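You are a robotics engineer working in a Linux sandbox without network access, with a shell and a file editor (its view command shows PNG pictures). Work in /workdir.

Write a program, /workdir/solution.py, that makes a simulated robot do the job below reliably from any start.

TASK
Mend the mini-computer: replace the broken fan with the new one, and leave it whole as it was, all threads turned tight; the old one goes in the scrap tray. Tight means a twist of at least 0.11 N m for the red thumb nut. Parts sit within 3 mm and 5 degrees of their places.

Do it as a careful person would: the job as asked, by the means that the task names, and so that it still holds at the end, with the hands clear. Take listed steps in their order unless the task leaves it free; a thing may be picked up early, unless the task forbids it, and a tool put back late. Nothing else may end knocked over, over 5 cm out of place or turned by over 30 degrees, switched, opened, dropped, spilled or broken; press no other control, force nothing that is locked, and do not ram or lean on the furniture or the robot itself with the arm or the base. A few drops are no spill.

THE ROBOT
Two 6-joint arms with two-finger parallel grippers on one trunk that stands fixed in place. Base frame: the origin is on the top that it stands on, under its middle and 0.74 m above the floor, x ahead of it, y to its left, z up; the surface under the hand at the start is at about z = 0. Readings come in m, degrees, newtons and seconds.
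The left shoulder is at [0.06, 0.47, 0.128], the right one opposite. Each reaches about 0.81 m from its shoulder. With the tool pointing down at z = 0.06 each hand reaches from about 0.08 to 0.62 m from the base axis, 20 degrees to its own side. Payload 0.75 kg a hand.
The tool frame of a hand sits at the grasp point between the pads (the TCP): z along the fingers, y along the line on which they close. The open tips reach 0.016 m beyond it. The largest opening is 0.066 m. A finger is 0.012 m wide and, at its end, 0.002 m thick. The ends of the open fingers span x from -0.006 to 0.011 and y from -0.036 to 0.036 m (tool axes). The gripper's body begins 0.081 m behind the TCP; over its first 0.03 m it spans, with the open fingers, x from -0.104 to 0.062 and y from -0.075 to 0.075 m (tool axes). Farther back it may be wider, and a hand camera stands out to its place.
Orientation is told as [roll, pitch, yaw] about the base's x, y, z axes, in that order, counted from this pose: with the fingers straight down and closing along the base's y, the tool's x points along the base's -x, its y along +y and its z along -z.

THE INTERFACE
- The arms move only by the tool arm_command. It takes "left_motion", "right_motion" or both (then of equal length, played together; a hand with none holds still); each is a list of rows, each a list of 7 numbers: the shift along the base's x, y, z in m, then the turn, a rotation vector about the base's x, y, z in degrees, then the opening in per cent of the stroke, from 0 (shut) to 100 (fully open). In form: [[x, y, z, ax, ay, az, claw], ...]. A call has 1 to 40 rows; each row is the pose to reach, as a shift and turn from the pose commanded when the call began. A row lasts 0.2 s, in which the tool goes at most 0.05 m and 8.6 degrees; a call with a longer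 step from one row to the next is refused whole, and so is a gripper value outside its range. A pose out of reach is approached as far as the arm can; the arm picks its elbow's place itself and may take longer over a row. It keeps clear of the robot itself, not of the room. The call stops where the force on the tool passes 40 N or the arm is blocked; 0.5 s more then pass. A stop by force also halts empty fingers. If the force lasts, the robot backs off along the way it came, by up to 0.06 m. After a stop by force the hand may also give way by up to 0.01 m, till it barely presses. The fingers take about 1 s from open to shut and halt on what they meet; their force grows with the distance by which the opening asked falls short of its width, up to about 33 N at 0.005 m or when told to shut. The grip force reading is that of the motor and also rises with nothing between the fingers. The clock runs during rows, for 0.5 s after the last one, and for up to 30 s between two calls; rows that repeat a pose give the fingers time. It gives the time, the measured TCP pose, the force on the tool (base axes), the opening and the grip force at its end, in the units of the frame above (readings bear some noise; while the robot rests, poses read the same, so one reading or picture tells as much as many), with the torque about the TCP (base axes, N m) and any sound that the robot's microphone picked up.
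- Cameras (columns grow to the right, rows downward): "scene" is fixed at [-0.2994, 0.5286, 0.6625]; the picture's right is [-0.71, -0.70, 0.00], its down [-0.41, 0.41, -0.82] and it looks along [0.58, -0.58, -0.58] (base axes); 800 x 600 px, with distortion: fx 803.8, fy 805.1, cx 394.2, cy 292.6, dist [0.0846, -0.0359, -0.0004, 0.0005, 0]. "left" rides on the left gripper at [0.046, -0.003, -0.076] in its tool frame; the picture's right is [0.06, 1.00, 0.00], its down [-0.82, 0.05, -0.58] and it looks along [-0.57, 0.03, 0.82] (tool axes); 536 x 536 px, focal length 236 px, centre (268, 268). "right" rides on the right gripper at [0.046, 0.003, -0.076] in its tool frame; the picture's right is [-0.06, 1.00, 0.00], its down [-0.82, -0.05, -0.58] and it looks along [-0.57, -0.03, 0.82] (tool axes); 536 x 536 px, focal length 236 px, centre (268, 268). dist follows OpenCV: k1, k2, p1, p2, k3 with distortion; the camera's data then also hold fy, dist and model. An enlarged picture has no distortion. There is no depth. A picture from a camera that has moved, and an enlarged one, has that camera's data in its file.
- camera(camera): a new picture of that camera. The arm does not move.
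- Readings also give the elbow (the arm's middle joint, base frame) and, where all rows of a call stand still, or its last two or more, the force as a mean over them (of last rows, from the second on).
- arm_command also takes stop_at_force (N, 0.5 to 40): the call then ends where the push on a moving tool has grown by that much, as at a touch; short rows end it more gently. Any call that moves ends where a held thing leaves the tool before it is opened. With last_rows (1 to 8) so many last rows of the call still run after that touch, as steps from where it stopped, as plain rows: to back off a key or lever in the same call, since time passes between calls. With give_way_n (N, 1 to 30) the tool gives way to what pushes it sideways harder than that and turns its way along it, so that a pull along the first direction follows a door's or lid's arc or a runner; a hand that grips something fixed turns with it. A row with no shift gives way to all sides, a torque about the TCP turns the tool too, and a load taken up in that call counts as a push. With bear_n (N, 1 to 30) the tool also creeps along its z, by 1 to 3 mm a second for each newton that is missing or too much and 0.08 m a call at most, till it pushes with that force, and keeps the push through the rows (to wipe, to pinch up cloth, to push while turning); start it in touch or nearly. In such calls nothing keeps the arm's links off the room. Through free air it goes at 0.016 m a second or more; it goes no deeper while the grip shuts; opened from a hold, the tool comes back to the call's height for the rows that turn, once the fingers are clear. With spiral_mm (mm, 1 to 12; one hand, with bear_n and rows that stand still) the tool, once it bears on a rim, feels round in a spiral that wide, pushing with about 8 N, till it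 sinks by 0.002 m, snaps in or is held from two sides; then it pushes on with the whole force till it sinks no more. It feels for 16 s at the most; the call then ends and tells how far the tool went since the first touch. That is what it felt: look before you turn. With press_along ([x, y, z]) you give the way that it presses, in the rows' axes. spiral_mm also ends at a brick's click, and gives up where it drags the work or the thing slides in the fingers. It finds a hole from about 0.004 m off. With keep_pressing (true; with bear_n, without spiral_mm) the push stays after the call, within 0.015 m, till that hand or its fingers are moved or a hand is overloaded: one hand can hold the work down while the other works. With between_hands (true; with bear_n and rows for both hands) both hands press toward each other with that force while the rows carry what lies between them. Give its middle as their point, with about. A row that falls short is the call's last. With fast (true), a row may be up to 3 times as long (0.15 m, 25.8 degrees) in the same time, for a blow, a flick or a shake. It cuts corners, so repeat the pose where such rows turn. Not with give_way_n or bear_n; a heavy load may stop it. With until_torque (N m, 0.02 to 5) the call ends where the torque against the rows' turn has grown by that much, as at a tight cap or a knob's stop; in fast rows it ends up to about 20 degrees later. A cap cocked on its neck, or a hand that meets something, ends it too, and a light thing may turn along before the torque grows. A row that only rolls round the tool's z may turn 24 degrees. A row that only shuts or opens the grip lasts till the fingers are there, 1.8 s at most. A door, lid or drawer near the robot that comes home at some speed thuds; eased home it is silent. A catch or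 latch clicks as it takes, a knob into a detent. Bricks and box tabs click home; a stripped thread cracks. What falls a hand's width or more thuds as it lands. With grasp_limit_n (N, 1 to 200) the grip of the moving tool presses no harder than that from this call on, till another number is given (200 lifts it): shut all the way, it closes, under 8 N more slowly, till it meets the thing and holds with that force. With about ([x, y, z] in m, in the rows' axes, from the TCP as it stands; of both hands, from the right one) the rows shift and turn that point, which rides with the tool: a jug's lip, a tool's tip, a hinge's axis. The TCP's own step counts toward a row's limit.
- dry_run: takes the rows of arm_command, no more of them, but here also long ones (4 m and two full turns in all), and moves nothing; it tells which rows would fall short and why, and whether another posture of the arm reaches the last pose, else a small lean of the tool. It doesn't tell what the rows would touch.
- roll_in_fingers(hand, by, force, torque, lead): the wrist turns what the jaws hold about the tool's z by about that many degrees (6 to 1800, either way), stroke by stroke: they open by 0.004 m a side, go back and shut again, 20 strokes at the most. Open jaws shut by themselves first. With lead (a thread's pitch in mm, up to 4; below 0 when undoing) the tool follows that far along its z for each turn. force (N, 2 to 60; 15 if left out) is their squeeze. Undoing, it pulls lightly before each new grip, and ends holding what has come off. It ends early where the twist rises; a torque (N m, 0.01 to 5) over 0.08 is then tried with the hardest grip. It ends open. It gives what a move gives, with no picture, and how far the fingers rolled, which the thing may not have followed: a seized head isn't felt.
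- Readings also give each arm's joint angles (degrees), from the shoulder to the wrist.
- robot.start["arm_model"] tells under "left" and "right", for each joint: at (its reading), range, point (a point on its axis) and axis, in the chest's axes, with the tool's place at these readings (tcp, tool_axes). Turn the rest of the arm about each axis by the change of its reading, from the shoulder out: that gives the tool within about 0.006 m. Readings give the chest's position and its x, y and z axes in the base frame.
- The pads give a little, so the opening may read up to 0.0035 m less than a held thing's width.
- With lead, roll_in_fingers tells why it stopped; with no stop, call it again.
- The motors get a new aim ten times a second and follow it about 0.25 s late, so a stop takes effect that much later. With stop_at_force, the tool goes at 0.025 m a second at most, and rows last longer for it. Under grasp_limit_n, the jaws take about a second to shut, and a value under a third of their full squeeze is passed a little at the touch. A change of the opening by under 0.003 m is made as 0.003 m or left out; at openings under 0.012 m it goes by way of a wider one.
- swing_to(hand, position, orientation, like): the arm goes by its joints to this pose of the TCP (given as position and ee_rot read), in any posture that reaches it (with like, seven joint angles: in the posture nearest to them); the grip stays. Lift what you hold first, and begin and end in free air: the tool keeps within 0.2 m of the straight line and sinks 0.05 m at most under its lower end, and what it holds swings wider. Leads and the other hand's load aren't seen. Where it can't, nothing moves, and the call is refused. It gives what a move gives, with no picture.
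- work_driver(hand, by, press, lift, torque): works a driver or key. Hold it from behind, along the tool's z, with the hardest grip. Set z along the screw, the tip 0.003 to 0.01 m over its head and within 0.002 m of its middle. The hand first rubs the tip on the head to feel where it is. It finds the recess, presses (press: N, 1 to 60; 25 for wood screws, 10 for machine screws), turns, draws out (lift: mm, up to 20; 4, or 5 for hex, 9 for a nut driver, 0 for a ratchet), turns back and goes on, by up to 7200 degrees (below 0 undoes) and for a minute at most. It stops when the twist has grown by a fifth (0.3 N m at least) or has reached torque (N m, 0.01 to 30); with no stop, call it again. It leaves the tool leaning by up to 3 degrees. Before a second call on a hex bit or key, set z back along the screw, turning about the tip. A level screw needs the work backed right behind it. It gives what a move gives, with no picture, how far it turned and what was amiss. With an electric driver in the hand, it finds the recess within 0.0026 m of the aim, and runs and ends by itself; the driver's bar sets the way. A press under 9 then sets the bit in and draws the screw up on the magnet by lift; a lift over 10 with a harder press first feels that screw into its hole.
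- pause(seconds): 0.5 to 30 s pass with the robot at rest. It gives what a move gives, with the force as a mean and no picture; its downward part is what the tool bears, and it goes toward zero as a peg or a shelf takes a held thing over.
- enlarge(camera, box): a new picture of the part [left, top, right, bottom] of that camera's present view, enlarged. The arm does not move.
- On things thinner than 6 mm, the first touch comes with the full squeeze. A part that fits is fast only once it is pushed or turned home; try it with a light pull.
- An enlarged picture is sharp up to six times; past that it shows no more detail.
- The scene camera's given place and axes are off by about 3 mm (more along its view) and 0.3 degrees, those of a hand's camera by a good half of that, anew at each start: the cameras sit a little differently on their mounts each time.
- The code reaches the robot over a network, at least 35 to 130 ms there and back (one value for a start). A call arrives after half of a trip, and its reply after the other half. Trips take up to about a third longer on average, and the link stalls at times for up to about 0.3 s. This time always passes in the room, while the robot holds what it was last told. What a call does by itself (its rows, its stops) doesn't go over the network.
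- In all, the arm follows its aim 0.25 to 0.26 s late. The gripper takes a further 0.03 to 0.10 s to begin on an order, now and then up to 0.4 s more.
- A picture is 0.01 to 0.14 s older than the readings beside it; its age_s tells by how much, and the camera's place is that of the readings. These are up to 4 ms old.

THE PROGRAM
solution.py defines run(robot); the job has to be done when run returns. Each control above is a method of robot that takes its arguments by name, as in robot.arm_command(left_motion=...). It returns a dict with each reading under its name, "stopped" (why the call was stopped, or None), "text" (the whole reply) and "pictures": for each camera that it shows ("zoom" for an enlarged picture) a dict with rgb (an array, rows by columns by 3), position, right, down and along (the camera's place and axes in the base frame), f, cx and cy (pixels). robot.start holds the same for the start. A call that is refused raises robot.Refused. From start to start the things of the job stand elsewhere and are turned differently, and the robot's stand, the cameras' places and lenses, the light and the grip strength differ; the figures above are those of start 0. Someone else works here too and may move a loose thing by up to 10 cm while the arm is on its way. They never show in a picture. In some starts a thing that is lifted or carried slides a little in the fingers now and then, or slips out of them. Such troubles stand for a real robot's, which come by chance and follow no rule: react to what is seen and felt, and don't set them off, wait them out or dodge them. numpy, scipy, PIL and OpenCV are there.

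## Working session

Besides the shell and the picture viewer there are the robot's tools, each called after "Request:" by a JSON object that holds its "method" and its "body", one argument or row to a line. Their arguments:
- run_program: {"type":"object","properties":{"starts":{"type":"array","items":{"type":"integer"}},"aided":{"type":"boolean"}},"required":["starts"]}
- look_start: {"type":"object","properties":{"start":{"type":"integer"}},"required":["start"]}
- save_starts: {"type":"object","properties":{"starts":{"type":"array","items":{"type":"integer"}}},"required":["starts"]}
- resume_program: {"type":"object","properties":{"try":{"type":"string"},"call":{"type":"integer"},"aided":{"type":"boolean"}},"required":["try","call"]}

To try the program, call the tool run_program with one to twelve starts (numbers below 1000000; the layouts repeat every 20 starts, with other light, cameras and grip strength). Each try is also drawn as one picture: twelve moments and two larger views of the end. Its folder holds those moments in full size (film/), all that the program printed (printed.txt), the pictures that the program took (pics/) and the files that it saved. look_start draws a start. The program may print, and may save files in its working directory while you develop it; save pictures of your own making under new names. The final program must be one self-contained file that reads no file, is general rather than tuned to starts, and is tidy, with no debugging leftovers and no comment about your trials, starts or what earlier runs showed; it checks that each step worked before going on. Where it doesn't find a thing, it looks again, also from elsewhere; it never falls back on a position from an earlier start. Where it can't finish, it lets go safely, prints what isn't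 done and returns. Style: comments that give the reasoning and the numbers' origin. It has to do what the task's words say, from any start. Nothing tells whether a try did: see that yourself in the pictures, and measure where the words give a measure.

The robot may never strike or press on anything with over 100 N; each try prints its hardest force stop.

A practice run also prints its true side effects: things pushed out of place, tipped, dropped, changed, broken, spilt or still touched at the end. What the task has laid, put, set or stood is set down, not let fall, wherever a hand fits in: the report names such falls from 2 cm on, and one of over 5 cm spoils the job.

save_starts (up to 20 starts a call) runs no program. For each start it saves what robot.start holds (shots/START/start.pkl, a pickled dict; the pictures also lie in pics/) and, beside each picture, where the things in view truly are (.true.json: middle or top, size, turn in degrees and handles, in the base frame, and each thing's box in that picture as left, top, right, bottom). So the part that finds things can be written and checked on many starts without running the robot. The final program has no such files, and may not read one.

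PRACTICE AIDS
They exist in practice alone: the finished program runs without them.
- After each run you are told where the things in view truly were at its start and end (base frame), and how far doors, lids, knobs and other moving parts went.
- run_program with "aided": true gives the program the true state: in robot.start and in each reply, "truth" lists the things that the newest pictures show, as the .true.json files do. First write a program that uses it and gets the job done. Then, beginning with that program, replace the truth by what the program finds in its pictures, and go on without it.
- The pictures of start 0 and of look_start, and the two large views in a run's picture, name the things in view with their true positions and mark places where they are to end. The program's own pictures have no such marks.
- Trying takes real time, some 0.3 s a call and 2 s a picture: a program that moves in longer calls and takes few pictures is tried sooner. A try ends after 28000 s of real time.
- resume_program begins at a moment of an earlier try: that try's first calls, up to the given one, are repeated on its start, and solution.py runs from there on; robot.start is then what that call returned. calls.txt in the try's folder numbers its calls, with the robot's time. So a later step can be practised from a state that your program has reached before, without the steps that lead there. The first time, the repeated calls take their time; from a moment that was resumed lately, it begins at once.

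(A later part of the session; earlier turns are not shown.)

```bash
cd /workdir; export OMP_NUM_THREADS=1 OPENBLAS_NUM_THREADS=1; python3 dev/log.py 037_start379 462 590 | cut -c1-170
```

```text
462 t531 fetch/take/grip/settle l 2 (163.2 10.7 45.3 y-48.8 t4.4) F [2, -6, -1] Tz -0.03 w64.7   
463 t532 fetch/take/grip/settle l 1 (161.6 16.7 45.9 y-49.1 t4.8) F [1, -2, -3] Tz 0.01 w64.7   
464 t533 fetch/take/grip/settle l 1 (161.3 13.9 42.7 y-49.0 t4.3) F [1, 0, 2] Tz -0.02 w64.7   
465 t534 fetch/take/grip/settle l 2 (161.5 12.0 28.2 y-49.0 t4.3) F [0, -1, 2] Tz -0.01 w64.7   
466 t535 fetch/take/grip/relax l 1 (161.5 11.0 30.0 y-49.1 t4.4) F [-1, 3, -1] Tz -0.01 w64.7   
467 t536 take/grip/shut_on/set_fingers l 1 (162.2 9.7 30.1 y-49.1 t4.3) F [0, -2, 1] Tz 0.00 w48.8   
468 t538 fit/fetch/take/lift l 3 (162.6 8.6 40.2 y-49.2 t4.3) F [0, -1, -4] Tz -0.03 w48.8   
469 t538 fit/fetch/take/lift l 1 (162.5 8.5 52.0 y-49.2 t4.3) F [1, -1, -4] Tz 0.00 w48.8   
   470 fit#807 ake/lift/view/inspect_load NEW_FAN (158.5 12.9 21.3 y40.4 t0.6) d [-0.1, 0.2, -0.5, -0.2, 0.2, -0.4] m0.97 s0.95
471 t540 fit/enter/travel l 2 (162.6 8.2 86.1 y-49.3 t4.3) F [1, -1, -3] Tz 0.04 w48.8   
472 t543 fit/enter/travel l 13 (439.4 243.7 91.1 y-7.9 t4.9) F [7, -4, -1] Tz -0.01 w48.8   
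   473 fit#813 ter/look/view/inspect_load NEW_FAN (433.4 244.6 63.7 y81.7 t0.2) d [0.0, -0.0, -0.0, -0.1, -0.1, 0.0] m0.93 s0.95
   473 fit#814 fit/enter/look CASE (433.7 244.4 0.8 y82.7 t0.2) d [0.7, 0.6, 0.8, 0.2, -0.2, 1.0] m0.87 s0.59
474 t545 fit/enter/aim/settle l 3 (438.5 242.5 61.6 y-6.9 t4.8) F [0, -1, 3] Tz 0.03 w48.8   
   475 fit#818 aim/look/view/inspect_load NEW_FAN (432.4 243.3 33.4 y82.7 t0.1) d [-0.0, 0.0, 0.0, -0.0, 0.0, -0.0] m0.99 s0.95
   475 fit#819 fit/enter/aim/look CASE (440.8 243.4 -0.1 y83.1 t0.0) d [7.4, -0.8, -0.1, -0.0, 0.0, 0.4] m0.50 s0.58
   475 fit#820 fit/enter/aim/look CASE (405.5 247.7 -0.1 y83.1 t0.2) d [-28.0, 3.5, -0.1, 0.2, -0.1, 0.4] m0.81 s0.30
   475 MISHAP fit/enter/aim/look/give_up_on/__init__ ("the case isn't where it was",)
476 t548 recover/empty_hand/set_down/travel l 1 (438.9 242.2 86.4 y-6.8 t4.7) F [2, 0, -3] Tz 0.02 w48.8   
477 t552 recover/empty_hand/set_down/travel l 13 (74.7 156.4 88.5 y-97.0 t4.2) F [1, -6, 0] Tz -0.01 w48.8   
478 t552 recover/empty_hand/set_down/travel l 2 (74.6 158.1 48.8 y-96.9 t4.2) F [1, 0, 1] Tz -0.02 w48.8   
   479 fit#829 set_down/view/inspect_load NEW_FAN (75.5 164.3 18.2 y-7.2 t0.3) d [-0.0, -0.0, -0.0, -0.0, 0.0, 0.0] m0.98 s0.95
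480 t554 recover/empty_hand/set_down l 1 (73.2 159.4 43.8 y-97.0 t4.5) F [0, 0, 2] Tz -0.04 w48.8   
481 t554 recover/empty_hand/set_down/lower l 1 (74.7 160.0 40.8 y-96.9 t4.1) F [0, 0, 3] Tz 0.02 w48.8   
482 t555 recover/empty_hand/set_down/lower l 1 (73.3 158.2 39.4 y-97.0 t4.4) F [0, 2, 2] Tz -0.04 w48.8   
483 t556 recover/empty_hand/set_down/lower l 1 (74.1 159.4 35.3 y-96.8 t4.4) F [0, 0, 2] Tz -0.02 w48.8   
484 t557 recover/empty_hand/set_down/lower l 1 (74.3 159.1 32.5 y-96.8 t4.4) F [1, -1, 2] Tz 0.01 w48.8   
485 t558 recover/empty_hand/set_down/lower l 1 (74.4 159.4 29.6 y-96.8 t4.3) F [0, 0, 2] Tz -0.01 w48.8   
486 t558 recover/empty_hand/set_down/lower l 1 (74.5 158.9 29.3 y-96.7 t4.3) F [0, 3, 13] Tz 0.03 w48.8   
487 t559 empty_hand/set_down/let_go/relax l 1 (74.6 158.9 29.3 y-96.6 t4.3) F [0, 4, 2] Tz 0.04 w48.8   
488 t560 y_hand/set_down/let_go/set_fingers l 1 (74.6 158.7 29.4 y-96.6 t4.3) F [0, 3, 0] Tz 0.03 w64.7   
489 t562 recover/empty_hand/set_down/let_go l 4 (74.6 157.6 62.1 y-96.4 t4.3) F [0, 0, -4] Tz 0.00 w64.7   
   490 fit#850 y_hand/set_down/look/level CASE (433.5 244.1 0.0 y82.7 t0.0) d [0.0, 0.0, 0.0, 0.0, 0.0, 0.0] m0.00 s0.00
   490 fit#851 y_hand/set_down/look/level TRAY (304.6 -48.4 0.0 y79.9 t0.0) d [0.0, 0.0, 0.0, 0.0, 0.0, 0.0] m0.00 s0.00
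   491 fit#853 r/empty_hand/set_down/look NEW_FAN (74.4 164.6 -1.4 y-7.4 t0.0) d [-0.8, -0.3, -1.4, -0.0, -0.0, -0.3] m0.98 s1.00
492 t564 _s/survey/go_home/travel l 5 (74.6 158.4 195.1 y-96.4 t4.4) F [0, -1, -3] Tz 0.00 w64.7   
493 t567 _s/survey/go_home/travel l 12 (295.8 422.0 251.6 y0.1 t0.2) F [5, 0, 1] Tz 0.00 w64.7   
497 t568 _s/survey/find/set_fingers l 1 (295.5 422.1 251.5 y0.1 t0.1) F [4, -2, 1] Tz -0.01 w64.7   
498 t570 _s/survey/find/travel l 8 (255.3 199.7 185.0 y0.1 t0.5) F [-3, 3, -2] Tz -0.04 w64.7   
499 t571 _s/survey/find/travel l 1 (252.5 198.3 192.0 y0.1 t4.1) F [2, -1, -3] Tz 0.00 w64.7   
   500 fit#867 recover/_s/survey/find CASE (426.7 249.3 -2.7 y81.8 t0.9) d [176.7, 49.3, -2.7, -0.3, 0.8, -0.9] m0.82 s0.82
   500 NOTE fit/fetch/make_ready choose new fan sq1 -> 0.01 left (0.1 s)
501 t575 fit/fetch/set_fingers l 1 (252.6 198.5 193.3 y-0.0 t4.4) F [2, -2, -1] Tz 0.04 w64.7   
502 t577 fit/fetch/overlook/travel l 7 (435.1 247.8 153.2 y-7.7 t5.2) F [-5, 3, -2] Tz 0.00 w64.7   
   503 fit#874 fit/fetch/overlook/look CASE (434.4 254.4 0.0 y81.9 t0.2) d [7.7, 5.1, 0.0, -0.2, 0.1, 0.0] m0.64 s0.92
   503 fit#875 fit/fetch/overlook/look CASE (435.8 252.6 -2.3 y81.9 t3.3) d [9.1, 3.3, -2.3, -0.8, -3.2, 0.0] m0.65 s0.89
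504 t580 take/grip/approach/set_fingers l 1 (435.6 247.6 153.1 y-8.0 t5.1) F [-4, 2, -1] Tz 0.01 w64.7   
505 t583 take/grip/approach/travel l 13 (71.3 161.6 78.7 y-97.8 t4.4) F [1, -6, -1] Tz 0.01 w64.7   
   506 fit#880 grip/approach/look/level CASE (427.1 254.8 0.0 y81.9 t0.0) d [0.0, 0.0, 0.0, 0.0, 0.0, 0.0] m0.00 s0.00
   506 fit#881 grip/approach/look/level TRAY (304.6 -48.4 0.0 y79.9 t0.0) d [0.0, 0.0, 0.0, 0.0, 0.0, 0.0] m0.00 s0.00
   507 fit#883 take/grip/approach/look NEW_FAN (73.8 164.8 0.2 y-7.5 t0.0) d [-0.6, 0.2, 0.2, -0.0, -0.0, -0.2] m0.98 s1.00
508 t585 fetch/take/grip/approach l 2 (75.4 163.3 46.4 y-97.4 t4.7) F [0, 0, 2] Tz -0.05 w64.7   
   509 fit#887 grip/approach/look/level CASE (427.1 254.8 0.0 y81.9 t0.0) d [0.0, 0.0, 0.0, 0.0, 0.0, 0.0] m0.00 s0.00
   509 fit#888 grip/approach/look/level TRAY (304.6 -48.4 0.0 y79.9 t0.0) d [0.0, 0.0, 0.0, 0.0, 0.0, 0.0] m0.00 s0.25
   510 fit#890 take/grip/approach/look NEW_FAN (75.2 164.0 0.6 y-7.1 t0.0) d [1.4, -0.8, 0.6, -0.0, -0.0, 0.4] m0.98 s1.00
511 t586 fetch/take/grip/settle l 1 (75.9 162.2 40.6 y-97.4 t4.3) F [1, 0, 2] Tz 0.02 w64.7   
512 t588 fetch/take/grip/settle l 2 (75.8 162.5 28.4 y-97.2 t4.3) F [0, -1, 3] Tz -0.01 w64.7   
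513 t588 fetch/take/grip/relax l 1 (75.6 162.7 28.3 y-97.2 t4.3) F [0, -1, -1] Tz 0.01 w64.7   
514 t590 take/grip/shut_on/set_fingers l 1 (75.4 162.8 28.4 y-97.1 t4.3) F [0, 0, 0] Tz 0.03 w48.8   
515 t591 fit/fetch/take/lift l 3 (75.0 162.2 37.2 y-97.1 t4.3) F [0, -1, -4] Tz 0.01 w48.8   
516 t592 fit/fetch/take/lift l 2 (75.2 161.4 49.3 y-97.0 t4.3) F [0, -2, -4] Tz 0.06 w48.8   
   517 fit#903 ake/lift/view/inspect_load NEW_FAN (75.6 163.1 20.3 y-6.9 t0.7) d [0.2, 0.6, -0.6, -0.3, -0.4, 0.2] m0.97 s0.95
518 t593 fit/enter/travel l 2 (75.2 161.8 83.9 y-97.0 t4.3) F [0, 0, -3] Tz 0.05 w48.8   
519 t596 fit/enter/travel l 13 (426.1 255.5 88.9 y-8.0 t4.8) F [-4, 2, 0] Tz 0.00 w48.8   
   520 fit#909 ter/look/view/inspect_load NEW_FAN (424.0 255.8 63.7 y82.2 t0.4) d [0.0, -0.0, -0.1, 0.0, -0.1, -0.0] m0.94 s0.95
   520 fit#910 fit/enter/look CASE (430.8 248.0 -1.9 y83.1 t0.6) d [3.7, -6.7, -1.9, 0.4, 0.4, 1.2] m0.72 s0.67
521 t598 fit/enter/aim/settle l 4 (434.8 246.6 56.4 y-7.1 t4.7) F [-3, 1, 2] Tz -0.02 w48.8   
   522 fit#914 aim/look/view/inspect_load NEW_FAN (433.1 246.7 33.0 y83.1 t0.5) d [-0.0, 0.0, 0.0, 0.1, -0.0, 0.1] m0.94 s0.95
   522 fit#915 fit/enter/aim/look CASE (431.9 241.9 0.6 y83.7 t0.4) d [0.4, -5.5, 0.6, 0.4, -0.2, 0.6] m0.47 s0.41
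   522 fit#916 fit/enter/aim/look CASE (442.1 285.7 -3.0 y83.5 t0.2) d [10.5, 38.3, -3.0, 0.0, 0.2, 0.4] m0.46 s0.53
   522 MISHAP fit/enter/aim/look/give_up_on/__init__ ("the case isn't where it was",)
523 t602 recover/empty_hand/set_down/travel l 2 (435.0 246.6 85.7 y-7.3 t4.5) F [1, -1, -4] Tz 0.02 w48.8   
524 t606 recover/empty_hand/set_down/travel l 13 (69.0 162.2 100.4 y-97.2 t4.8) F [0, -4, -1] Tz 0.03 w48.8   
525 t607 recover/empty_hand/set_down/travel l 2 (70.0 166.3 47.7 y-97.3 t4.9) F [0, 1, 1] Tz -0.03 w48.8   
   526 fit#925 set_down/view/inspect_load NEW_FAN (70.2 168.4 18.7 y-7.0 t0.6) d [0.0, 0.0, 0.0, 0.1, -0.1, 0.0] m0.96 s0.95
527 t608 recover/empty_hand/set_down l 2 (69.8 164.3 31.4 y-97.5 t5.3) F [0, 0, 2] Tz -0.04 w48.8   
528 t609 recover/empty_hand/set_down/lower l 1 (69.9 162.8 33.6 y-97.2 t5.1) F [0, -2, -2] Tz 0.04 w48.8   
529 t609 recover/empty_hand/set_down/lower l 1 (71.3 162.8 28.8 y-97.0 t4.8) F [1, 0, 2] Tz 0.02 w48.8   
530 t610 recover/empty_hand/set_down/lower l 1 (71.1 161.8 28.3 y-96.8 t4.9) F [0, 2, 15] Tz 0.04 w48.8   
531 t611 empty_hand/set_down/let_go/relax l 1 (71.1 161.5 28.4 y-96.8 t4.9) F [-1, 3, 7] Tz 0.05 w48.8   
532 t612 y_hand/set_down/let_go/set_fingers l 1 (71.0 160.8 28.7 y-96.9 t4.9) F [0, 2, 1] Tz -0.02 w64.7   
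533 t614 recover/empty_hand/set_down/let_go l 4 (72.0 160.0 61.3 y-96.8 t4.9) F [0, 0, -4] Tz 0.03 w64.7   
   534 fit#940 y_hand/set_down/look/level CASE (431.5 247.4 0.0 y83.1 t0.0) d [0.0, 0.0, 0.0, 0.0, 0.0, 0.0] m0.00 s0.00
   534 fit#941 y_hand/set_down/look/level TRAY (304.6 -48.4 0.0 y79.9 t0.0) d [0.0, 0.0, 0.0, 0.0, 0.0, 0.0] m0.00 s0.00
   535 fit#943 r/empty_hand/set_down/look NEW_FAN (69.9 163.3 -0.8 y-7.1 t0.0) d [-1.3, -0.3, -0.8, -0.0, -0.0, -0.5] m0.98 s1.00
536 t616 _s/survey/go_home/travel l 5 (72.0 159.0 191.1 y-96.5 t4.9) F [0, -1, -3] Tz -0.01 w64.7   
537 t619 _s/survey/go_home/travel l 12 (300.3 422.4 250.6 y-0.1 t0.2) F [4, -1, 0] Tz 0.02 w64.7   
   540 fit#951 recover/_s/survey/find CASE (434.1 239.1 5.2 y80.0 t0.2) d [154.1, 179.1, 5.2, -0.0, -0.2, -3.1] m0.90 s1.00
   540 NOTE fit/fetch/make_ready choose new fan sq1 -> 0.01 left (0.1 s)
541 t625 fit/fetch/set_fingers l 1 (299.5 422.4 250.4 y-0.1 t0.1) F [3, 0, 0] Tz 0.02 w64.7   
542 t627 fit/fetch/overlook/travel l 9 (445.8 238.3 185.2 y-10.1 t0.7) F [-5, 3, -2] Tz 0.02 w64.7   
543 t628 fit/fetch/overlook/travel l 2 (443.3 237.2 147.5 y-9.9 t4.2) F [7, -4, 1] Tz -0.01 w64.7   
   544 fit#960 fit/fetch/overlook/look CASE (426.6 245.5 2.6 y82.0 t0.3) d [-7.5, 6.4, 2.6, -0.1, 0.3, 2.0] m0.66 s0.89
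545 t630 take/grip/approach/set_fingers l 1 (443.1 237.0 147.6 y-9.9 t4.3) F [7, -3, 1] Tz -0.06 w64.7   
546 t633 take/grip/approach/travel l 13 (69.1 157.5 80.5 y-97.0 t4.4) F [0, -6, 0] Tz 0.00 w64.7   
   547 fit#965 grip/approach/look/level CASE (427.3 245.7 0.0 y82.0 t0.0) d [0.0, 0.0, 0.0, 0.0, 0.0, 0.0] m0.00 s0.00
   547 fit#966 grip/approach/look/level TRAY (304.6 -48.4 0.0 y79.9 t0.0) d [0.0, 0.0, 0.0, 0.0, 0.0, 0.0] m0.00 s0.00
   548 fit#968 take/grip/approach/look NEW_FAN (69.5 163.4 0.4 y-7.3 t0.0) d [-0.5, 0.1, 0.4, -0.0, -0.0, -0.2] m0.97 s1.00
549 t635 fetch/take/grip/approach l 2 (69.1 162.7 45.8 y-97.4 t4.4) F [0, 0, 2] Tz 0.01 w64.7   
   550 fit#972 grip/approach/look/level CASE (427.3 245.7 0.0 y82.0 t0.0) d [0.0, 0.0, 0.0, 0.0, 0.0, 0.0] m0.00 s0.00
   550 fit#973 grip/approach/look/level TRAY (304.6 -48.4 0.0 y79.9 t0.0) d [0.0, 0.0, 0.0, 0.0, 0.0, 0.0] m0.00 s0.25
   551 fit#975 take/grip/approach/look NEW_FAN (70.8 163.3 0.3 y-6.9 t0.0) d [1.4, -0.1, 0.3, -0.0, -0.0, 0.4] m0.98 s1.00
552 t636 fetch/take/grip/settle l 1 (69.7 161.0 41.1 y-96.7 t4.3) F [0, 0, 1] Tz 0.00 w64.7   
553 t637 fetch/take/grip/settle l 2 (70.9 161.2 27.8 y-97.0 t4.7) F [0, 0, 2] Tz -0.07 w64.7   
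554 t638 fetch/take/grip/relax l 1 (70.9 161.5 27.4 y-96.9 t4.8) F [0, 0, -1] Tz 0.03 w64.7   
555 t640 take/grip/shut_on/set_fingers l 1 (71.1 161.5 27.6 y-96.9 t4.8) F [0, 0, 0] Tz 0.03 w48.8   
556 t641 fit/fetch/take/lift l 3 (72.0 161.3 36.0 y-96.9 t4.8) F [0, 0, -4] Tz -0.01 w48.8   
557 t642 fit/fetch/take/lift l 2 (72.2 160.4 47.2 y-96.8 t4.7) F [0, -1, -5] Tz 0.02 w48.8   
   558 fit#988 ake/lift/view/inspect_load NEW_FAN (72.4 161.8 19.2 y-6.5 t0.6) d [0.1, -0.3, -0.4, -0.2, -0.4, 0.3] m0.97 s0.94
559 t643 fit/enter/travel l 2 (72.2 160.8 84.2 y-97.2 t4.7) F [0, -1, -3] Tz 0.00 w48.8   
560 t646 fit/enter/travel l 13 (429.7 247.9 87.4 y-8.1 t5.1) F [-4, 3, 0] Tz 0.01 w48.8   
   561 fit#994 ter/look/view/inspect_load NEW_FAN (428.0 248.0 62.4 y82.2 t0.2) d [0.0, -0.0, -0.0, 0.0, -0.2, 0.0] m0.97 s0.94
   561 fit#995 fit/enter/look CASE (430.9 243.5 -0.9 y82.9 t0.5) d [3.6, -2.2, -0.9, 0.2, 0.5, 1.0] m0.69 s0.67
562 t648 fit/enter/aim/settle l 4 (431.8 241.7 57.6 y-7.4 t5.1) F [0, 0, 2] Tz 0.00 w48.8   
563 t649 fit/enter/aim/settle l 1 (431.0 243.2 62.6 y-7.4 t5.3) F [1, -1, -4] Tz 0.01 w48.8   
564 t650 fit/enter/aim/settle l 1 (431.8 243.0 59.8 y-7.4 t5.3) F [1, 0, 3] Tz 0.02 w48.8   
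565 t651 fit/enter/aim/settle l 1 (431.1 244.1 62.0 y-7.4 t5.2) F [-2, 0, -2] Tz -0.02 w48.8   
566 t652 fit/enter/aim/settle l 1 (431.1 243.4 58.2 y-7.2 t5.1) F [0, 1, 2] Tz -0.02 w48.8   
567 t652 fit/enter/aim/settle l 1 (431.9 242.9 62.4 y-7.4 t5.2) F [-2, 0, -2] Tz -0.03 w48.8   
568 t653 fit/enter/aim/settle l 1 (433.3 244.1 57.6 y-7.5 t5.2) F [0, 0, 2] Tz -0.03 w48.8   
   569 fit#1011 aim/look/view/inspect_load NEW_FAN (431.7 244.1 33.4 y82.8 t0.1) d [0.0, 0.0, -0.0, 0.1, 0.0, 0.0] m0.97 s0.94
   569 fit#1012 fit/enter/aim/look CASE (432.1 243.2 0.3 y83.2 t0.4) d [0.5, 0.0, 0.3, 0.3, 0.3, 0.3] m0.58 s0.47
   569 fit#1013 fit/enter/aim/look CASE (401.2 248.6 3.0 y83.3 t1.9) d [-30.5, 5.4, 3.0, 0.4, 1.9, 0.4] m0.80 s0.27
570 t656 fit/enter l 1 (434.2 243.4 57.7 y-6.9 t5.0) F [-5, 2, 0] Tz 0.01 w48.8   
571 t657 fit/enter/settle l 1 (433.4 243.0 60.9 y-6.9 t5.2) F [7, -3, -1] Tz 0.00 w48.8   
572 t658 fit/enter/settle l 1 (433.7 242.4 54.9 y-7.6 t5.2) F [-1, 0, 7] Tz -0.07 w48.8   
573 t659 fit/enter/settle l 1 (433.1 244.1 60.3 y-6.9 t5.0) F [1, 0, -3] Tz 0.02 w48.8   
574 t660 fit/enter/settle l 1 (434.9 243.2 55.4 y-6.8 t4.9) F [0, 0, 2] Tz -0.03 w48.8   
575 t660 fit/enter/settle l 1 (434.3 242.8 59.9 y-7.2 t5.2) F [0, 0, -3] Tz -0.02 w48.8   
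576 t661 fit/enter/settle l 1 (433.0 243.6 54.9 y-7.1 t5.1) F [2, -1, 9] Tz -0.01 w48.8   
577 t662 fit/enter/settle l 1 (432.2 243.8 59.6 y-7.2 t5.2) F [2, -1, -4] Tz 0.03 w48.8   
578 t663 fit/enter/settle l 1 (434.1 243.3 54.8 y-7.2 t5.0) F [-6, 3, 4] Tz -0.07 w48.8   
579 t664 fit/enter/lower l 1 (435.4 242.7 54.2 y-6.9 t5.1) F [-3, 2, 11] Tz -0.07 w48.8   
580 t664 fit/enter/lower l 1 (435.6 242.4 53.6 y-7.0 t5.0) F [-3, 4, 17] Tz -0.05 w48.8   
   581 fit#1037 eat/look/view/inspect_load NEW_FAN (433.9 242.3 29.2 y83.1 t1.3) d [-0.3, -0.0, 0.1, -0.4, 1.6, -0.2] m0.97 s0.94
   581 fit#1038 nter/height_over_seat/look CASE (431.9 243.7 0.8 y83.9 t0.4) d [-0.5, 0.8, 0.8, 0.3, 0.3, 0.7] m0.61 s0.38
   581 fit#1039 nter/height_over_seat/look CASE (442.0 279.5 -2.5 y83.3 t2.2) d [9.6, 36.6, -2.5, 0.5, 2.1, 0.0] m0.44 s0.51
582 t668 fit/enter l 2 (434.7 243.7 55.5 y-5.9 t4.2) F [6, -2, -2] Tz 0.03 w48.8   
583 t669 fit/enter/aim/settle l 1 (433.9 243.8 62.5 y-6.0 t3.9) F [1, -1, -3] Tz 0.00 w48.8   
584 t670 fit/enter/aim/settle l 1 (433.5 243.4 56.4 y-6.4 t3.9) F [0, 0, 1] Tz -0.03 w48.8   
585 t670 fit/enter/aim/settle l 1 (433.6 243.6 62.7 y-6.1 t4.0) F [1, -1, -3] Tz 0.01 w48.8   
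586 t671 fit/enter/aim/settle l 1 (434.0 242.6 56.6 y-6.3 t4.0) F [0, -1, 3] Tz 0.00 w48.8   
587 t672 fit/enter/aim/settle l 1 (433.5 242.0 64.6 y-6.1 t4.0) F [1, -1, -3] Tz 0.00 w48.8   
588 t673 fit/enter/aim/settle l 1 (432.8 242.5 58.8 y-6.3 t4.0) F [0, 0, 2] Tz -0.02 w48.8   
   589 fit#1055 aim/look/view/inspect_load NEW_FAN (431.5 242.5 33.8 y83.8 t0.4) d [-0.1, -0.1, 0.2, -0.2, 0.4, -0.0] m0.96 s0.94
   589 fit#1056 fit/enter/aim/look CASE (432.7 243.2 -0.9 y83.3 t0.5) d [0.5, -0.2, -0.9, 0.1, 0.4, -0.7] m0.63 s0.49
   589 fit#1057 fit/enter/aim/look CASE (400.8 248.4 1.3 y83.6 t1.1) d [-31.4, 5.0, 1.3, 0.3, 1.0, -0.3] m0.82 s0.28
590 t677 fit/enter l 1 (434.3 243.2 59.5 y-6.6 t3.8) F [-6, 3, -1] Tz 0.03 w48.8   
```

```bash
cd /workdir; export OMP_NUM_THREADS=1 OPENBLAS_NUM_THREADS=1; python3 dev/fits.py 037_start379 2 600 819 820 915 916
```

```text
(no output)
```

View /workdir/w/o.png

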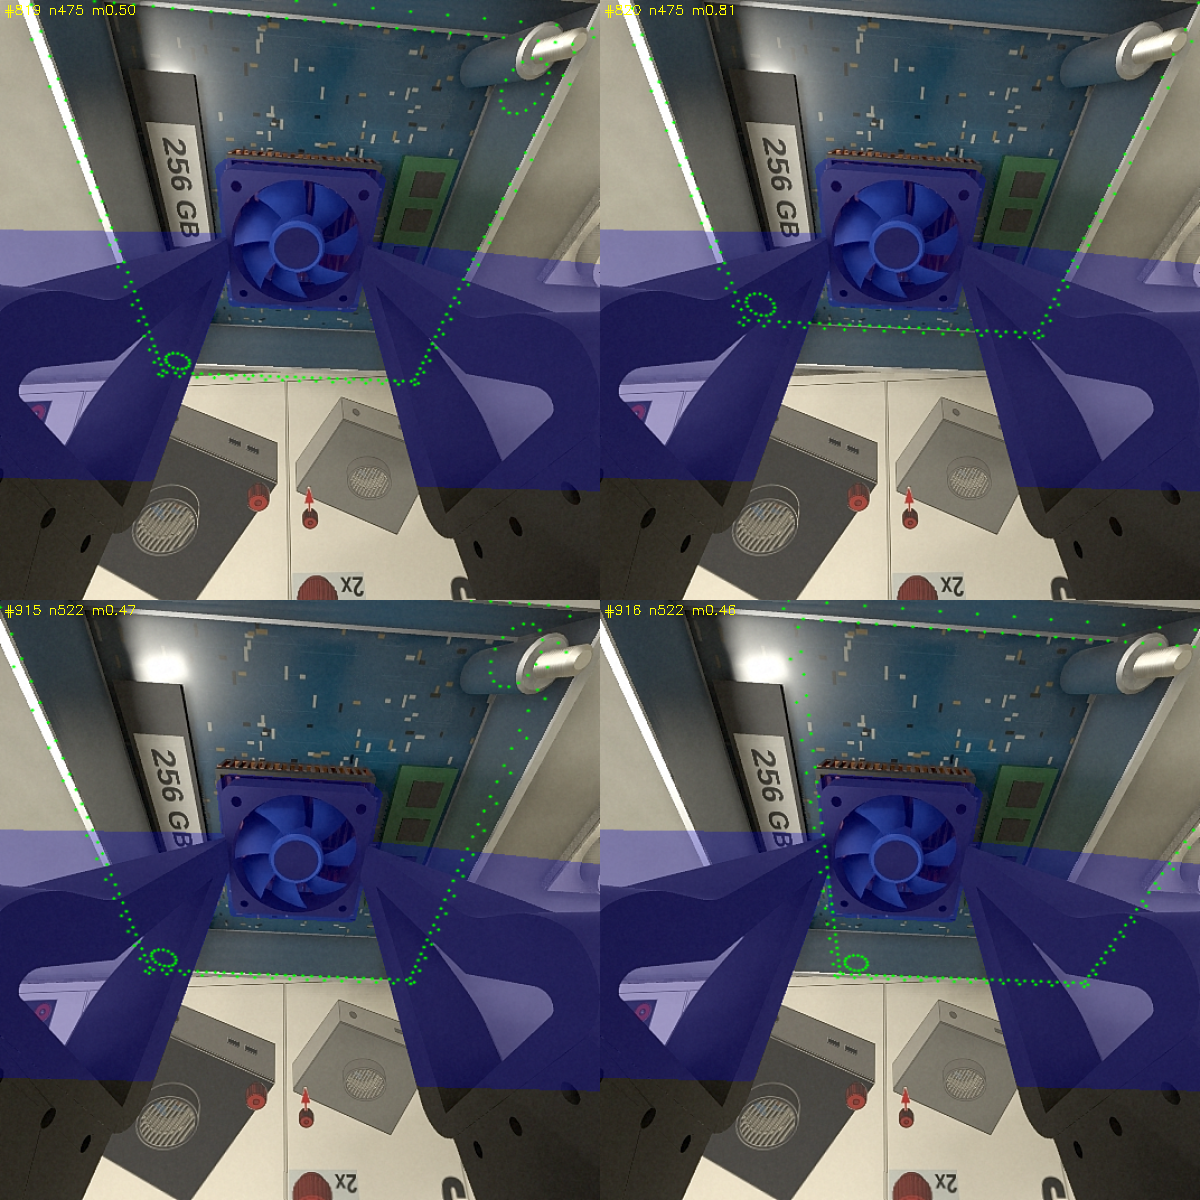

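```bash
cd /workdir; cat src/20_vision.py
```

```text
# ---------------------------------------------------------------- fitting shapes to pictures

# How red, green and blue change on crossing an edge outward. Changes are taken as shares of the
# local value, which makes them independent of the light and of the camera's colour cast.
LIGHTER = np.array([1, 1, 1]) / 3
REDDER = np.array([1.0, -0.5, -0.5])
BLUER = np.array([-1.0, 0.0, 1.0])
WARMER = np.array([1.0, 0.0, 0.0])
ANY = np.zeros(3)


class Edges:
    """Points along the edges of a shape, in its own frame.

    out points across the edge, tone says how the colour changes that way, and drop is the height
    of the wall under the edge: where that wall faces the camera, its foot is the outline."""

    def __init__(self, point, out, tone, drop=0.0, along=None):
        self.point, self.out = np.array(point, float), np.array(out, float)
        self.tone = np.broadcast_to(tone, self.point.shape)
        self.drop = np.broadcast_to(drop, len(self.point))
        self.along = np.cross(UP, self.out) if along is None else np.array(along, float)

    def __add__(self, other):
        return Edges(*(np.concatenate([getattr(self, k), getattr(other, k)])
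                       for k in ("point", "out", "tone", "drop", "along")))

    def __getitem__(self, which):
        return Edges(self.point[which], self.out[which], self.tone[which], self.drop[which], self.along[which])

    def seen_from(self, eye):
        """The points that show from there, with their directions out and along, and their tones."""
        facing = ((eye - self.point) * self.out).sum(1) > 0
        return self.point - (facing * self.drop)[:, None] * UP, self.out, self.along, self.tone


class Aspects:
    """Edges that change with the angle between a thing's axis and the line of sight.

    table holds them for equal shares of 0 to 180 degrees. Those of a round thing are given as
    seen from its x side, and are turned toward the eye."""

    def __init__(self, table, is_round=False):
        self.table, self.is_round = table, is_round

    def __add__(self, other):
        return Aspects([a + b for a, b in zip(self.table, other.table)], self.is_round)

    def __getitem__(self, which):
        return Aspects([edges[which] for edges in self.table], self.is_round)

    def seen_from(self, eye):
        x, y, z = eye - 7 * MM * UP
        edges = self.table[int(np.arctan2(np.hypot(x, y), z) / np.pi * (len(self.table) - 1e-9))]
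        if not self.is_round:
            return edges.seen_from(eye)
        turn = spun(np.degrees(np.arctan2(y, x)))[:3, :3].T
        return edges.point @ turn, edges.out @ turn, edges.along @ turn, edges.tone


def rectangle(half, z, tone, drop=0.0, corner=1.5, n=30):
    """The four sides of a rectangle (mm), without its corners."""
    point, out = [], []
    for o in np.array([[1, 0, 0], [0, 1, 0], [-1, 0, 0], [0, -1, 0]]):
        reach, length = np.broadcast_to(half, 2)[::1 if o[0] else -1]
        s = np.linspace(-1, 1, n)[:, None] * (length - corner)
        point += list(o * reach + s * np.cross(UP, o) + z * UP)
        out += [o] * n
    return Edges(np.array(point) * MM, out, tone, drop * MM)


def circle(radius, z, tone, drop=0.0, at=(0, 0), n=48):
    a = (np.arange(n) + 0.5) * 2 * np.pi / n
    out = np.c_[np.cos(a), np.sin(a), 0 * a]
    return Edges((out * radius + [*at, z]) * MM, out, tone, drop * MM)


# Points on a fan's blades.
BLADES = (circle(13, 8, ANY, n=24) + circle(18, 8, ANY, n=24)).point


class View:
    """A picture with its camera's pose; hidden marks the pixels that the robot itself covers."""

    def __init__(self, picture, camera_pose=None):
        self.data = picture
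        self.pose = self.told_pose(picture) if camera_pose is None else camera_pose
        self.smooth = cv2.GaussianBlur(picture["rgb"].astype(np.float32) + 12, (0, 0), 0.7)
        self.size = np.array(self.smooth.shape[1::-1])
        self.hidden = np.zeros(self.smooth.shape[:2], np.uint8)
        self.focal = np.array([picture["f"], picture.get("fy", picture["f"])])
        self.centre = np.array([picture["cx"], picture["cy"]]) - 0.5
        self.blurred = {}

    @staticmethod
    def told_pose(picture):
        return from_axes([picture[k] for k in ("right", "down", "along")], picture["position"])

    def project(self, points):
        p = (points - self.pose[:3, 3]) @ self.pose[:3, :3]
        x = p[..., :2] / np.maximum(p[..., 2:], 0.004)
        if self.data.get("dist") is not None:
            k1, k2 = self.data["dist"][:2]
            r2 = np.minimum((x ** 2).sum(-1, keepdims=True), 1.0)
            x = x * (1 + k1 * r2 + k2 * r2 ** 2)
        return x * self.focal + self.centre

    def bench_points(self):
        """Where each pixel's line of sight meets the bench top."""
        x = (np.indices(self.size).T - self.centre) / self.focal
        way = np.dstack([x, np.ones(x.shape[:2])]) @ self.pose[:3, :3].T
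        return self.pose[:3, 3] - way * self.pose[2, 3] / np.minimum(way[..., 2:], -0.1)

    def pixel_size(self, point):
        return norm(point - self.pose[:3, 3]) / self.focal[0]

    def hide(self, points, margin=2):
        """Mark the convex body with these corners as covering what lies behind it."""
        hull = cv2.convexHull(np.round(self.project(points)).astype(np.int32))
        cv2.fillConvexPoly(self.hidden, hull, 1)
        cv2.polylines(self.hidden, [hull], True, 1, 2 * margin + 1)

    def simplified(self, shape, T):
        """This view without the stripes of a shape at about T. The dark gaps of a grille are closed.
        For a knurled red thing the first channel tells only what is red, and the others the light."""
        if not (shape.stripes or shape.red):
            return self
        view = copy.copy(self)
        view.blurred = {}
        if shape.red:
            red, green = self.smooth[..., :1], self.smooth[..., 1:2]
            view.smooth = np.dstack([1 + np.clip(4 * (red - green) / (red + green) - 0.3, 0, 1), red, red])
        else:
            middle, beside = self.project(apply(T, [(0, 0, shape.top), (shape.stripes, 0, shape.top)]))
            size = 2 * int(min(norm(beside - middle), 40) / 2) + 3
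            view.smooth = cv2.morphologyEx(self.smooth, cv2.MORPH_CLOSE,
                                           cv2.getStructuringElement(cv2.MORPH_ELLIPSE, (size, size)))
        return view

    def index(self, uv):
        """The flat index of the nearest pixels, and whether these show the room."""
        ij = np.round(uv).astype(int)
        inside = ((ij >= 2) & (ij < self.size - 2)).all(-1)
        k = np.where(inside, ij[..., 1] * self.size[0] + ij[..., 0], 0)
        return k, inside & (self.hidden.ravel()[k] == 0)

    def slopes(self, blur):
        """The colour steps to the right and downward, spread over about blur pixels. Gentle
        slopes, such as the rim of a shadow, are left out."""
        sigma = 1.4 ** round(np.log(np.clip(blur, 0.7, 25)) / np.log(1.4))
        if sigma not in self.blurred:
            du, dv = (cv2.Sobel(np.log(self.smooth), -1, *d) / 8 for d in ((1, 0), (0, 1)))
            steep = (du ** 2 + dv ** 2).mean(-1, keepdims=True)
            keep = steep / (steep + 0.015 ** 2) * (self.hidden[..., None] == 0)
            self.blurred[sigma] = [cv2.GaussianBlur(d * keep, (0, 0), sigma).reshape(-1, 3)
                                   * 2.5 * np.hypot(sigma, 1) for d in (du, dv)]
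        return self.blurred[sigma]

    def crossing(self, edges, T):
        """The edge points of a shape at T, their pixels, their directions across and along, and their tones."""
        points, out, along, tone = edges.seen_from(apply(inv(T), self.pose[:3, 3]))
        uv, out, along = self.project(apply(T, [points, points + 1e-4 * out, points + 1e-4 * along]))
        along = (along - uv) / (norm(along - uv, axis=1, keepdims=True) + 1e-12)
        across = along[:, ::-1] * [1, -1]
        return points, uv, across * np.sign(((out - uv) * across).sum(1))[:, None], along, tone

    def steepness(self, T):
        """The cosine of the angle between the z axis of T and the way from it to the camera."""
        sight = self.pose[:3, 3] - T[:3, 3]
        return T[:3, 2] @ sight / norm(sight)


def strength(change, tone):
    """How strongly these colour changes go the expected way."""
    return np.where(tone.any(-1), (change * tone).sum(-1), norm(change, axis=-1) / np.sqrt(3))


def search(view, edges, poses, shifts, blur):
    """Scores (0 to 1) of a shape at each of the poses, shifted by each of the shifts.

    blur (m) is how far off an edge may be and still count. What is hidden scores a little, so
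    that a part half behind a finger is still found, but one wholly hidden is not."""
    middle = pose(shifts.mean(0))
    du, dv = view.slopes(blur / view.pixel_size((middle @ poses[0])[:3, 3]))
    scores = []
    for T in poses:
        points, _, across, along, tone = view.crossing(edges, middle @ T)
        k, seen = view.index(view.project(apply(T, points) + shifts[:, None]))
        right, down = du[k], dv[k]
        # A change along the edge counts against it, or any busy patch would score well.
        s, against = (strength(right * way[:, :1] + down * way[:, 1:], tone) for way in (across, along))
        s -= abs(against)
        scores.append(np.where(seen, np.maximum(s / (abs(s) + 0.15), -0.3), 0.12).mean(1))
    return np.array(scores)


class Fit:
    """A shape's pose, the share of its visible edge points that lie on edges in the picture,
    the share that is visible, and the pose's covariance (shift and turn in base axes)."""

    def __init__(self, T, match, shown, spread):
        self.pose, self.match, self.shown, self.spread = T, match, shown, spread

    def worth(self):
        return self.match * min(self.shown, 0.6)


def refine(view, edges, T, reach, doubt, start=None):
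    """Pull a shape at about T onto the edges in the picture.

    reach (m) is how far to look for them at first; doubt holds the six standard deviations of T
    (m, degrees), which keep what the picture can't tell where it was."""
    prior, start = np.diag(1 / np.square(doubt)), T if start is None else start
    unit = np.array([1e-5] * 3 + [1e-2] * 3)
    span = float(np.clip(reach / view.pixel_size(T[:3, 3]), 3, 40))
    # The mean of three lines across an edge, 0.7 mm apart, evens out a nut's knurls.
    beside = max(1.5, 0.7 * MM / view.pixel_size(T[:3, 3]))
    for span in [span * 0.55 ** i for i in range(8) if span * 0.55 ** i > 2.6] + [2.5, 2.0]:
        points, uv, across, along, tone = view.crossing(edges, T)
        steps = np.arange(-np.ceil(span) - 1.5, np.ceil(span) + 1.6, 0.5)
        line = uv[:, None] + steps[:, None] * across[:, None]
        profile = np.mean([cv2.remap(view.smooth, (line + k * along[:, None]).astype(np.float32), None,
                                     cv2.INTER_LINEAR, borderMode=cv2.BORDER_REPLICATE)
                           for k in (-beside, 0, beside)], axis=0)
        change = (profile[:, 4:] - profile[:, :-4]) / profile.mean(1, keepdims=True)
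        s = strength(change, tone[:, None])
        steps = steps[2:-2]
        peak = (s[:, 1:-1] >= s[:, :-2]) & (s[:, 1:-1] >= s[:, 2:]) & (s[:, 1:-1] > 0.04)
        rank = peak * np.sqrt(abs(s[:, 1:-1])) * np.exp(-0.5 * (steps[1:-1] / span) ** 2)
        row, i = np.arange(len(uv)), rank.argmax(1) + 1
        a, b, c = s[row, i - 1], s[row, i], s[row, i + 1]
        offset = steps[i] + 0.25 * (a - c) / np.minimum(a - 2 * b + c, -1e-6) * peak.any(1)
        found = uv + offset[:, None] * across
        seen = view.index(uv)[1]
        good = seen & view.index(found)[1] & peak.any(1)

        def miss(T):
            return ((view.project(apply(T, points)) - found) * across).sum(1)

        for k in range(5):
            r = miss(T)
            J = np.array([miss(moved(T, d)) - r for d in np.diag(unit)]).T / unit
            scale = max(0.6, span * 0.6 ** (k + 1))
            w = good / (1 + (r / scale) ** 2) ** 2 / scale ** 2
            information = J.T @ (J * w[:, None]) + prior
            T = moved(T, -np.linalg.solve(information, J.T @ (w * r) + prior @ gap(start, T)))
    on_edge = good & (abs(miss(T)) < max(0.8, 0.25 * MM / view.pixel_size(T[:3, 3])))
    return Fit(T, on_edge.sum() / max(seen.sum(), 1), seen.mean(), inv(information))


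def fit_shape(view, shape, T, reach, doubt, start=None):
    """refine with all of a shape's edges. The two fans differ mainly in the colour of their blades."""
    fit = refine(view.simplified(shape, T) if shape.red else view, shape.edges, T, reach, doubt, start)
    if shape.period and abs(view.steepness(fit.pose)) < 0.3:
        # Seen on edge, a flat thing would match any straight line.
        fit.match /= 2
    if shape.blue is not None:
        k, seen = view.index(view.project(apply(fit.pose, BLADES)))
        red, _, blue = view.smooth.reshape(-1, 3)[k[seen]].T
        if seen.any() and (np.median((blue - red) / (blue + red)) > 0.16) != shape.blue:
            fit.match /= 2
    return fit


def sweep(view, edges, poses, radius, step, each):
    """The best places for a shape's edges in any of the poses, shifted by up to radius.

    Perspective changes its look from place to place, so a wide search goes tile by tile; each
    tile gives so many places. They come as (score, pose), the best first."""
    cells = int(radius / step + 0.5)
    grid = np.mgrid[-cells:cells + 1, -cells:cells + 1, 0:1].reshape(3, -1).T
    grid = grid[norm(grid, axis=1) <= cells + 0.5]
    grid = grid[view.index(view.project(poses[0][:3, 3] + grid * step))[1] | (cells < 20)]
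    tiles, axes, found = np.round(grid / 21), np.array(poses)[:, :3, :3], []
    for tile in np.unique(tiles, axis=0):
        shifts = grid[(tiles == tile).all(1)] * step
        scores = search(view, edges[::2], poses, shifts, 0.7 * step)
        for _ in range(each):
            i, j = np.unravel_index(scores.argmax(), scores.shape)
            found.append((scores[i, j], pose(shifts[j]) @ poses[i]))
            alike = (axes * axes[i]).sum((1, 2)) > 1 + 2 * np.cos(np.radians(30))
            scores[np.ix_(alike, norm(shifts - shifts[j], axis=1) < 2.5 * step)] = -1
    return sorted(found, key=lambda f: -f[0])


def locate(view, shape, guess, doubt):
    """The best fit of a shape within three times doubt (as in refine) of the guess."""
    radius, swing = 3 * max(doubt[:2]), min(3 * doubt[5], shape.period / 2)
    step = np.clip(radius / 40, shape.grain, 1.7 * shape.grain)
    yaws = np.linspace(-swing, swing, 2 * int(swing / np.degrees(step / shape.radius) + 0.5) + 1)
    coarse = view.simplified(shape, guess)
    found = sweep(coarse, shape.outline, [guess @ spun(a) for a in yaws], radius, step, 2)
    fits = [fit_shape(view, shape, guess, 0.6 * MM, doubt)] if radius < 0.03 else []
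    for score, T in found[:6]:
        for reach in (1.5 * step + doubt[2], 0.7 * step) * int(score > 0.7 * found[0][0]):
            rough = refine(coarse, shape.outline, T, reach, doubt)
            fits.append(fit_shape(view, shape, rough.pose, 0.6 * MM, doubt, T))
    best = max(fits or [Fit(guess, 0.0, 0.0, np.eye(6))], key=Fit.worth)
    # A fit may have caught only some of its edges. Its neighbours are tried: nearer or farther,
    # aside, tilted, turned, and one stripe on.
    sight = best.pose[:3, 3] - view.pose[:3, 3]
    hops = np.diag(np.minimum(1.5 * np.array(doubt), [1.5 * MM, 1.5 * MM, 3 * MM, 3, 3, 4]))
    hops[2, :2] = sight[:2] / sight[2] * hops[2, 2]
    if shape.stripes:
        hops = np.vstack([hops, np.r_[shape.stripes * best.pose[:3, 0], 0, 0, 0]])
    for _ in range(3):
        if best.match > 0.9 or best.match < 0.15:
            break
        start = moved(best.pose, np.r_[0, 0, gap(best.pose, guess)[2:5], 0])
        hop = max((fit_shape(view, shape, moved(best.pose, h), 1.5 * MM, doubt, start)
                   for h in (*hops, *-hops)), key=Fit.worth)
        if hop.worth() < 1.03 * best.worth():
            break
        best = hop
    return best


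def fallen_poses(view, shape, point):
    """The poses, apart from its yaw, in which a shape may be seen at point, or a little nearer or
    farther. Without rests, a flat thing may lean anyhow, but is only told while a face shows well."""
    sight = view.pose[:3, 3] - point
    if shape.rests:
        turns = [rest @ pose((0, 0, -shape.top / 2)) for rest in shape.rests]
    else:
        facing = pose(turn=np.cross(UP, sight) * np.degrees(np.arccos(sight[2] / norm(sight))) / norm(sight[:2]))
        faces = [pose((0, 0, -shape.top))] + [UPSIDE_DOWN] * isinstance(shape.core, Aspects)
        # A circle looks the same at opposite slants, so half of the ways round are enough.
        turns = [facing @ spun(way) @ pose(turn=(slant, 0, 0)) @ face for face in faces
                 for slant, n in ((0, 1), (35, 4), (52, 6), (64, 8)) for way in np.arange(n) * 180 / n]
    return [pose(point + nearer * sight) @ turn for nearer in (0, -0.13, 0.13) for turn in turns]


def locate_askew(view, shape, point, radius):
    """The best fit of a shape that lies anyhow within radius of point. Its round core is sought
    first, which tells its place and slant; only then is its yaw tried."""
    coarse, step = view.simplified(shape, pose(point)), 2 * MM
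    doubt = [0.01] * 3 + [10 if shape.period else 2] * 2 + [10]
    yaws = [0] if shape.rests else range(0, shape.period, 10)
    cores = [refine(coarse, shape.core, T, reach, doubt) for reach in (step, 2 * step) for _, T
             in sweep(coarse, shape.core, fallen_poses(view, shape, point), radius, step, 8)[:20]]
    starts, fits = [], [Fit(pose(point), 0.0, 0.0, np.eye(6))]
    for core in sorted(cores, key=Fit.worth, reverse=True):
        T = core.pose
        if len(starts) < 8 and all(apart(T, S) > 5 * MM or T[:3, 2] @ S[:3, 2] < 0.97 for S in starts):
            starts.append(T)
            if not shape.rests:
                middle = apply(T, view.crossing(shape.core, T)[0].mean(0))
                sight = view.pose[:3, 3] - middle
                starts.append(pose(middle, 180 * sight / norm(sight)) @ pose(-middle) @ T)
    for T in starts:
        for yaw in yaws:
            rough = refine(coarse, shape.outline, T @ spun(yaw), max(shape.radius / 14, MM), doubt)
            fits.append(fit_shape(view, shape, rough.pose, 0.6 * MM, doubt))
    fits = sorted(fits, key=Fit.worth)[-3:]
    return max(fits + [locate(view, shape, fit.pose, np.array(doubt) * 0.3) for fit in fits], key=Fit.worth)


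def support(views, shape, T):
    """How well a shape at about T fits each of the views, the best first, where 1 stands for a sure
    fit; and its pose by those in which it fits well."""
    doubt = np.array([6 * MM] * 3 + [5 if shape.period else 1.5] * 2 + [5])
    fits = [locate(view, shape, T, doubt) for view in views]
    scores = np.array([fit.match / shape.sure * (fit.shown > 0.55 and fit.pose[:3, 2] @ T[:3, 2] > 0.93)
                       for fit in fits])
    T = fits[scores.argmax()].pose.copy()
    T[:3, 3] = np.mean([fit.pose[:3, 3] for fit, score in zip(fits, scores) if score >= 0.85 * scores.max()], 0)
    return np.sort(scores)[::-1], T
```

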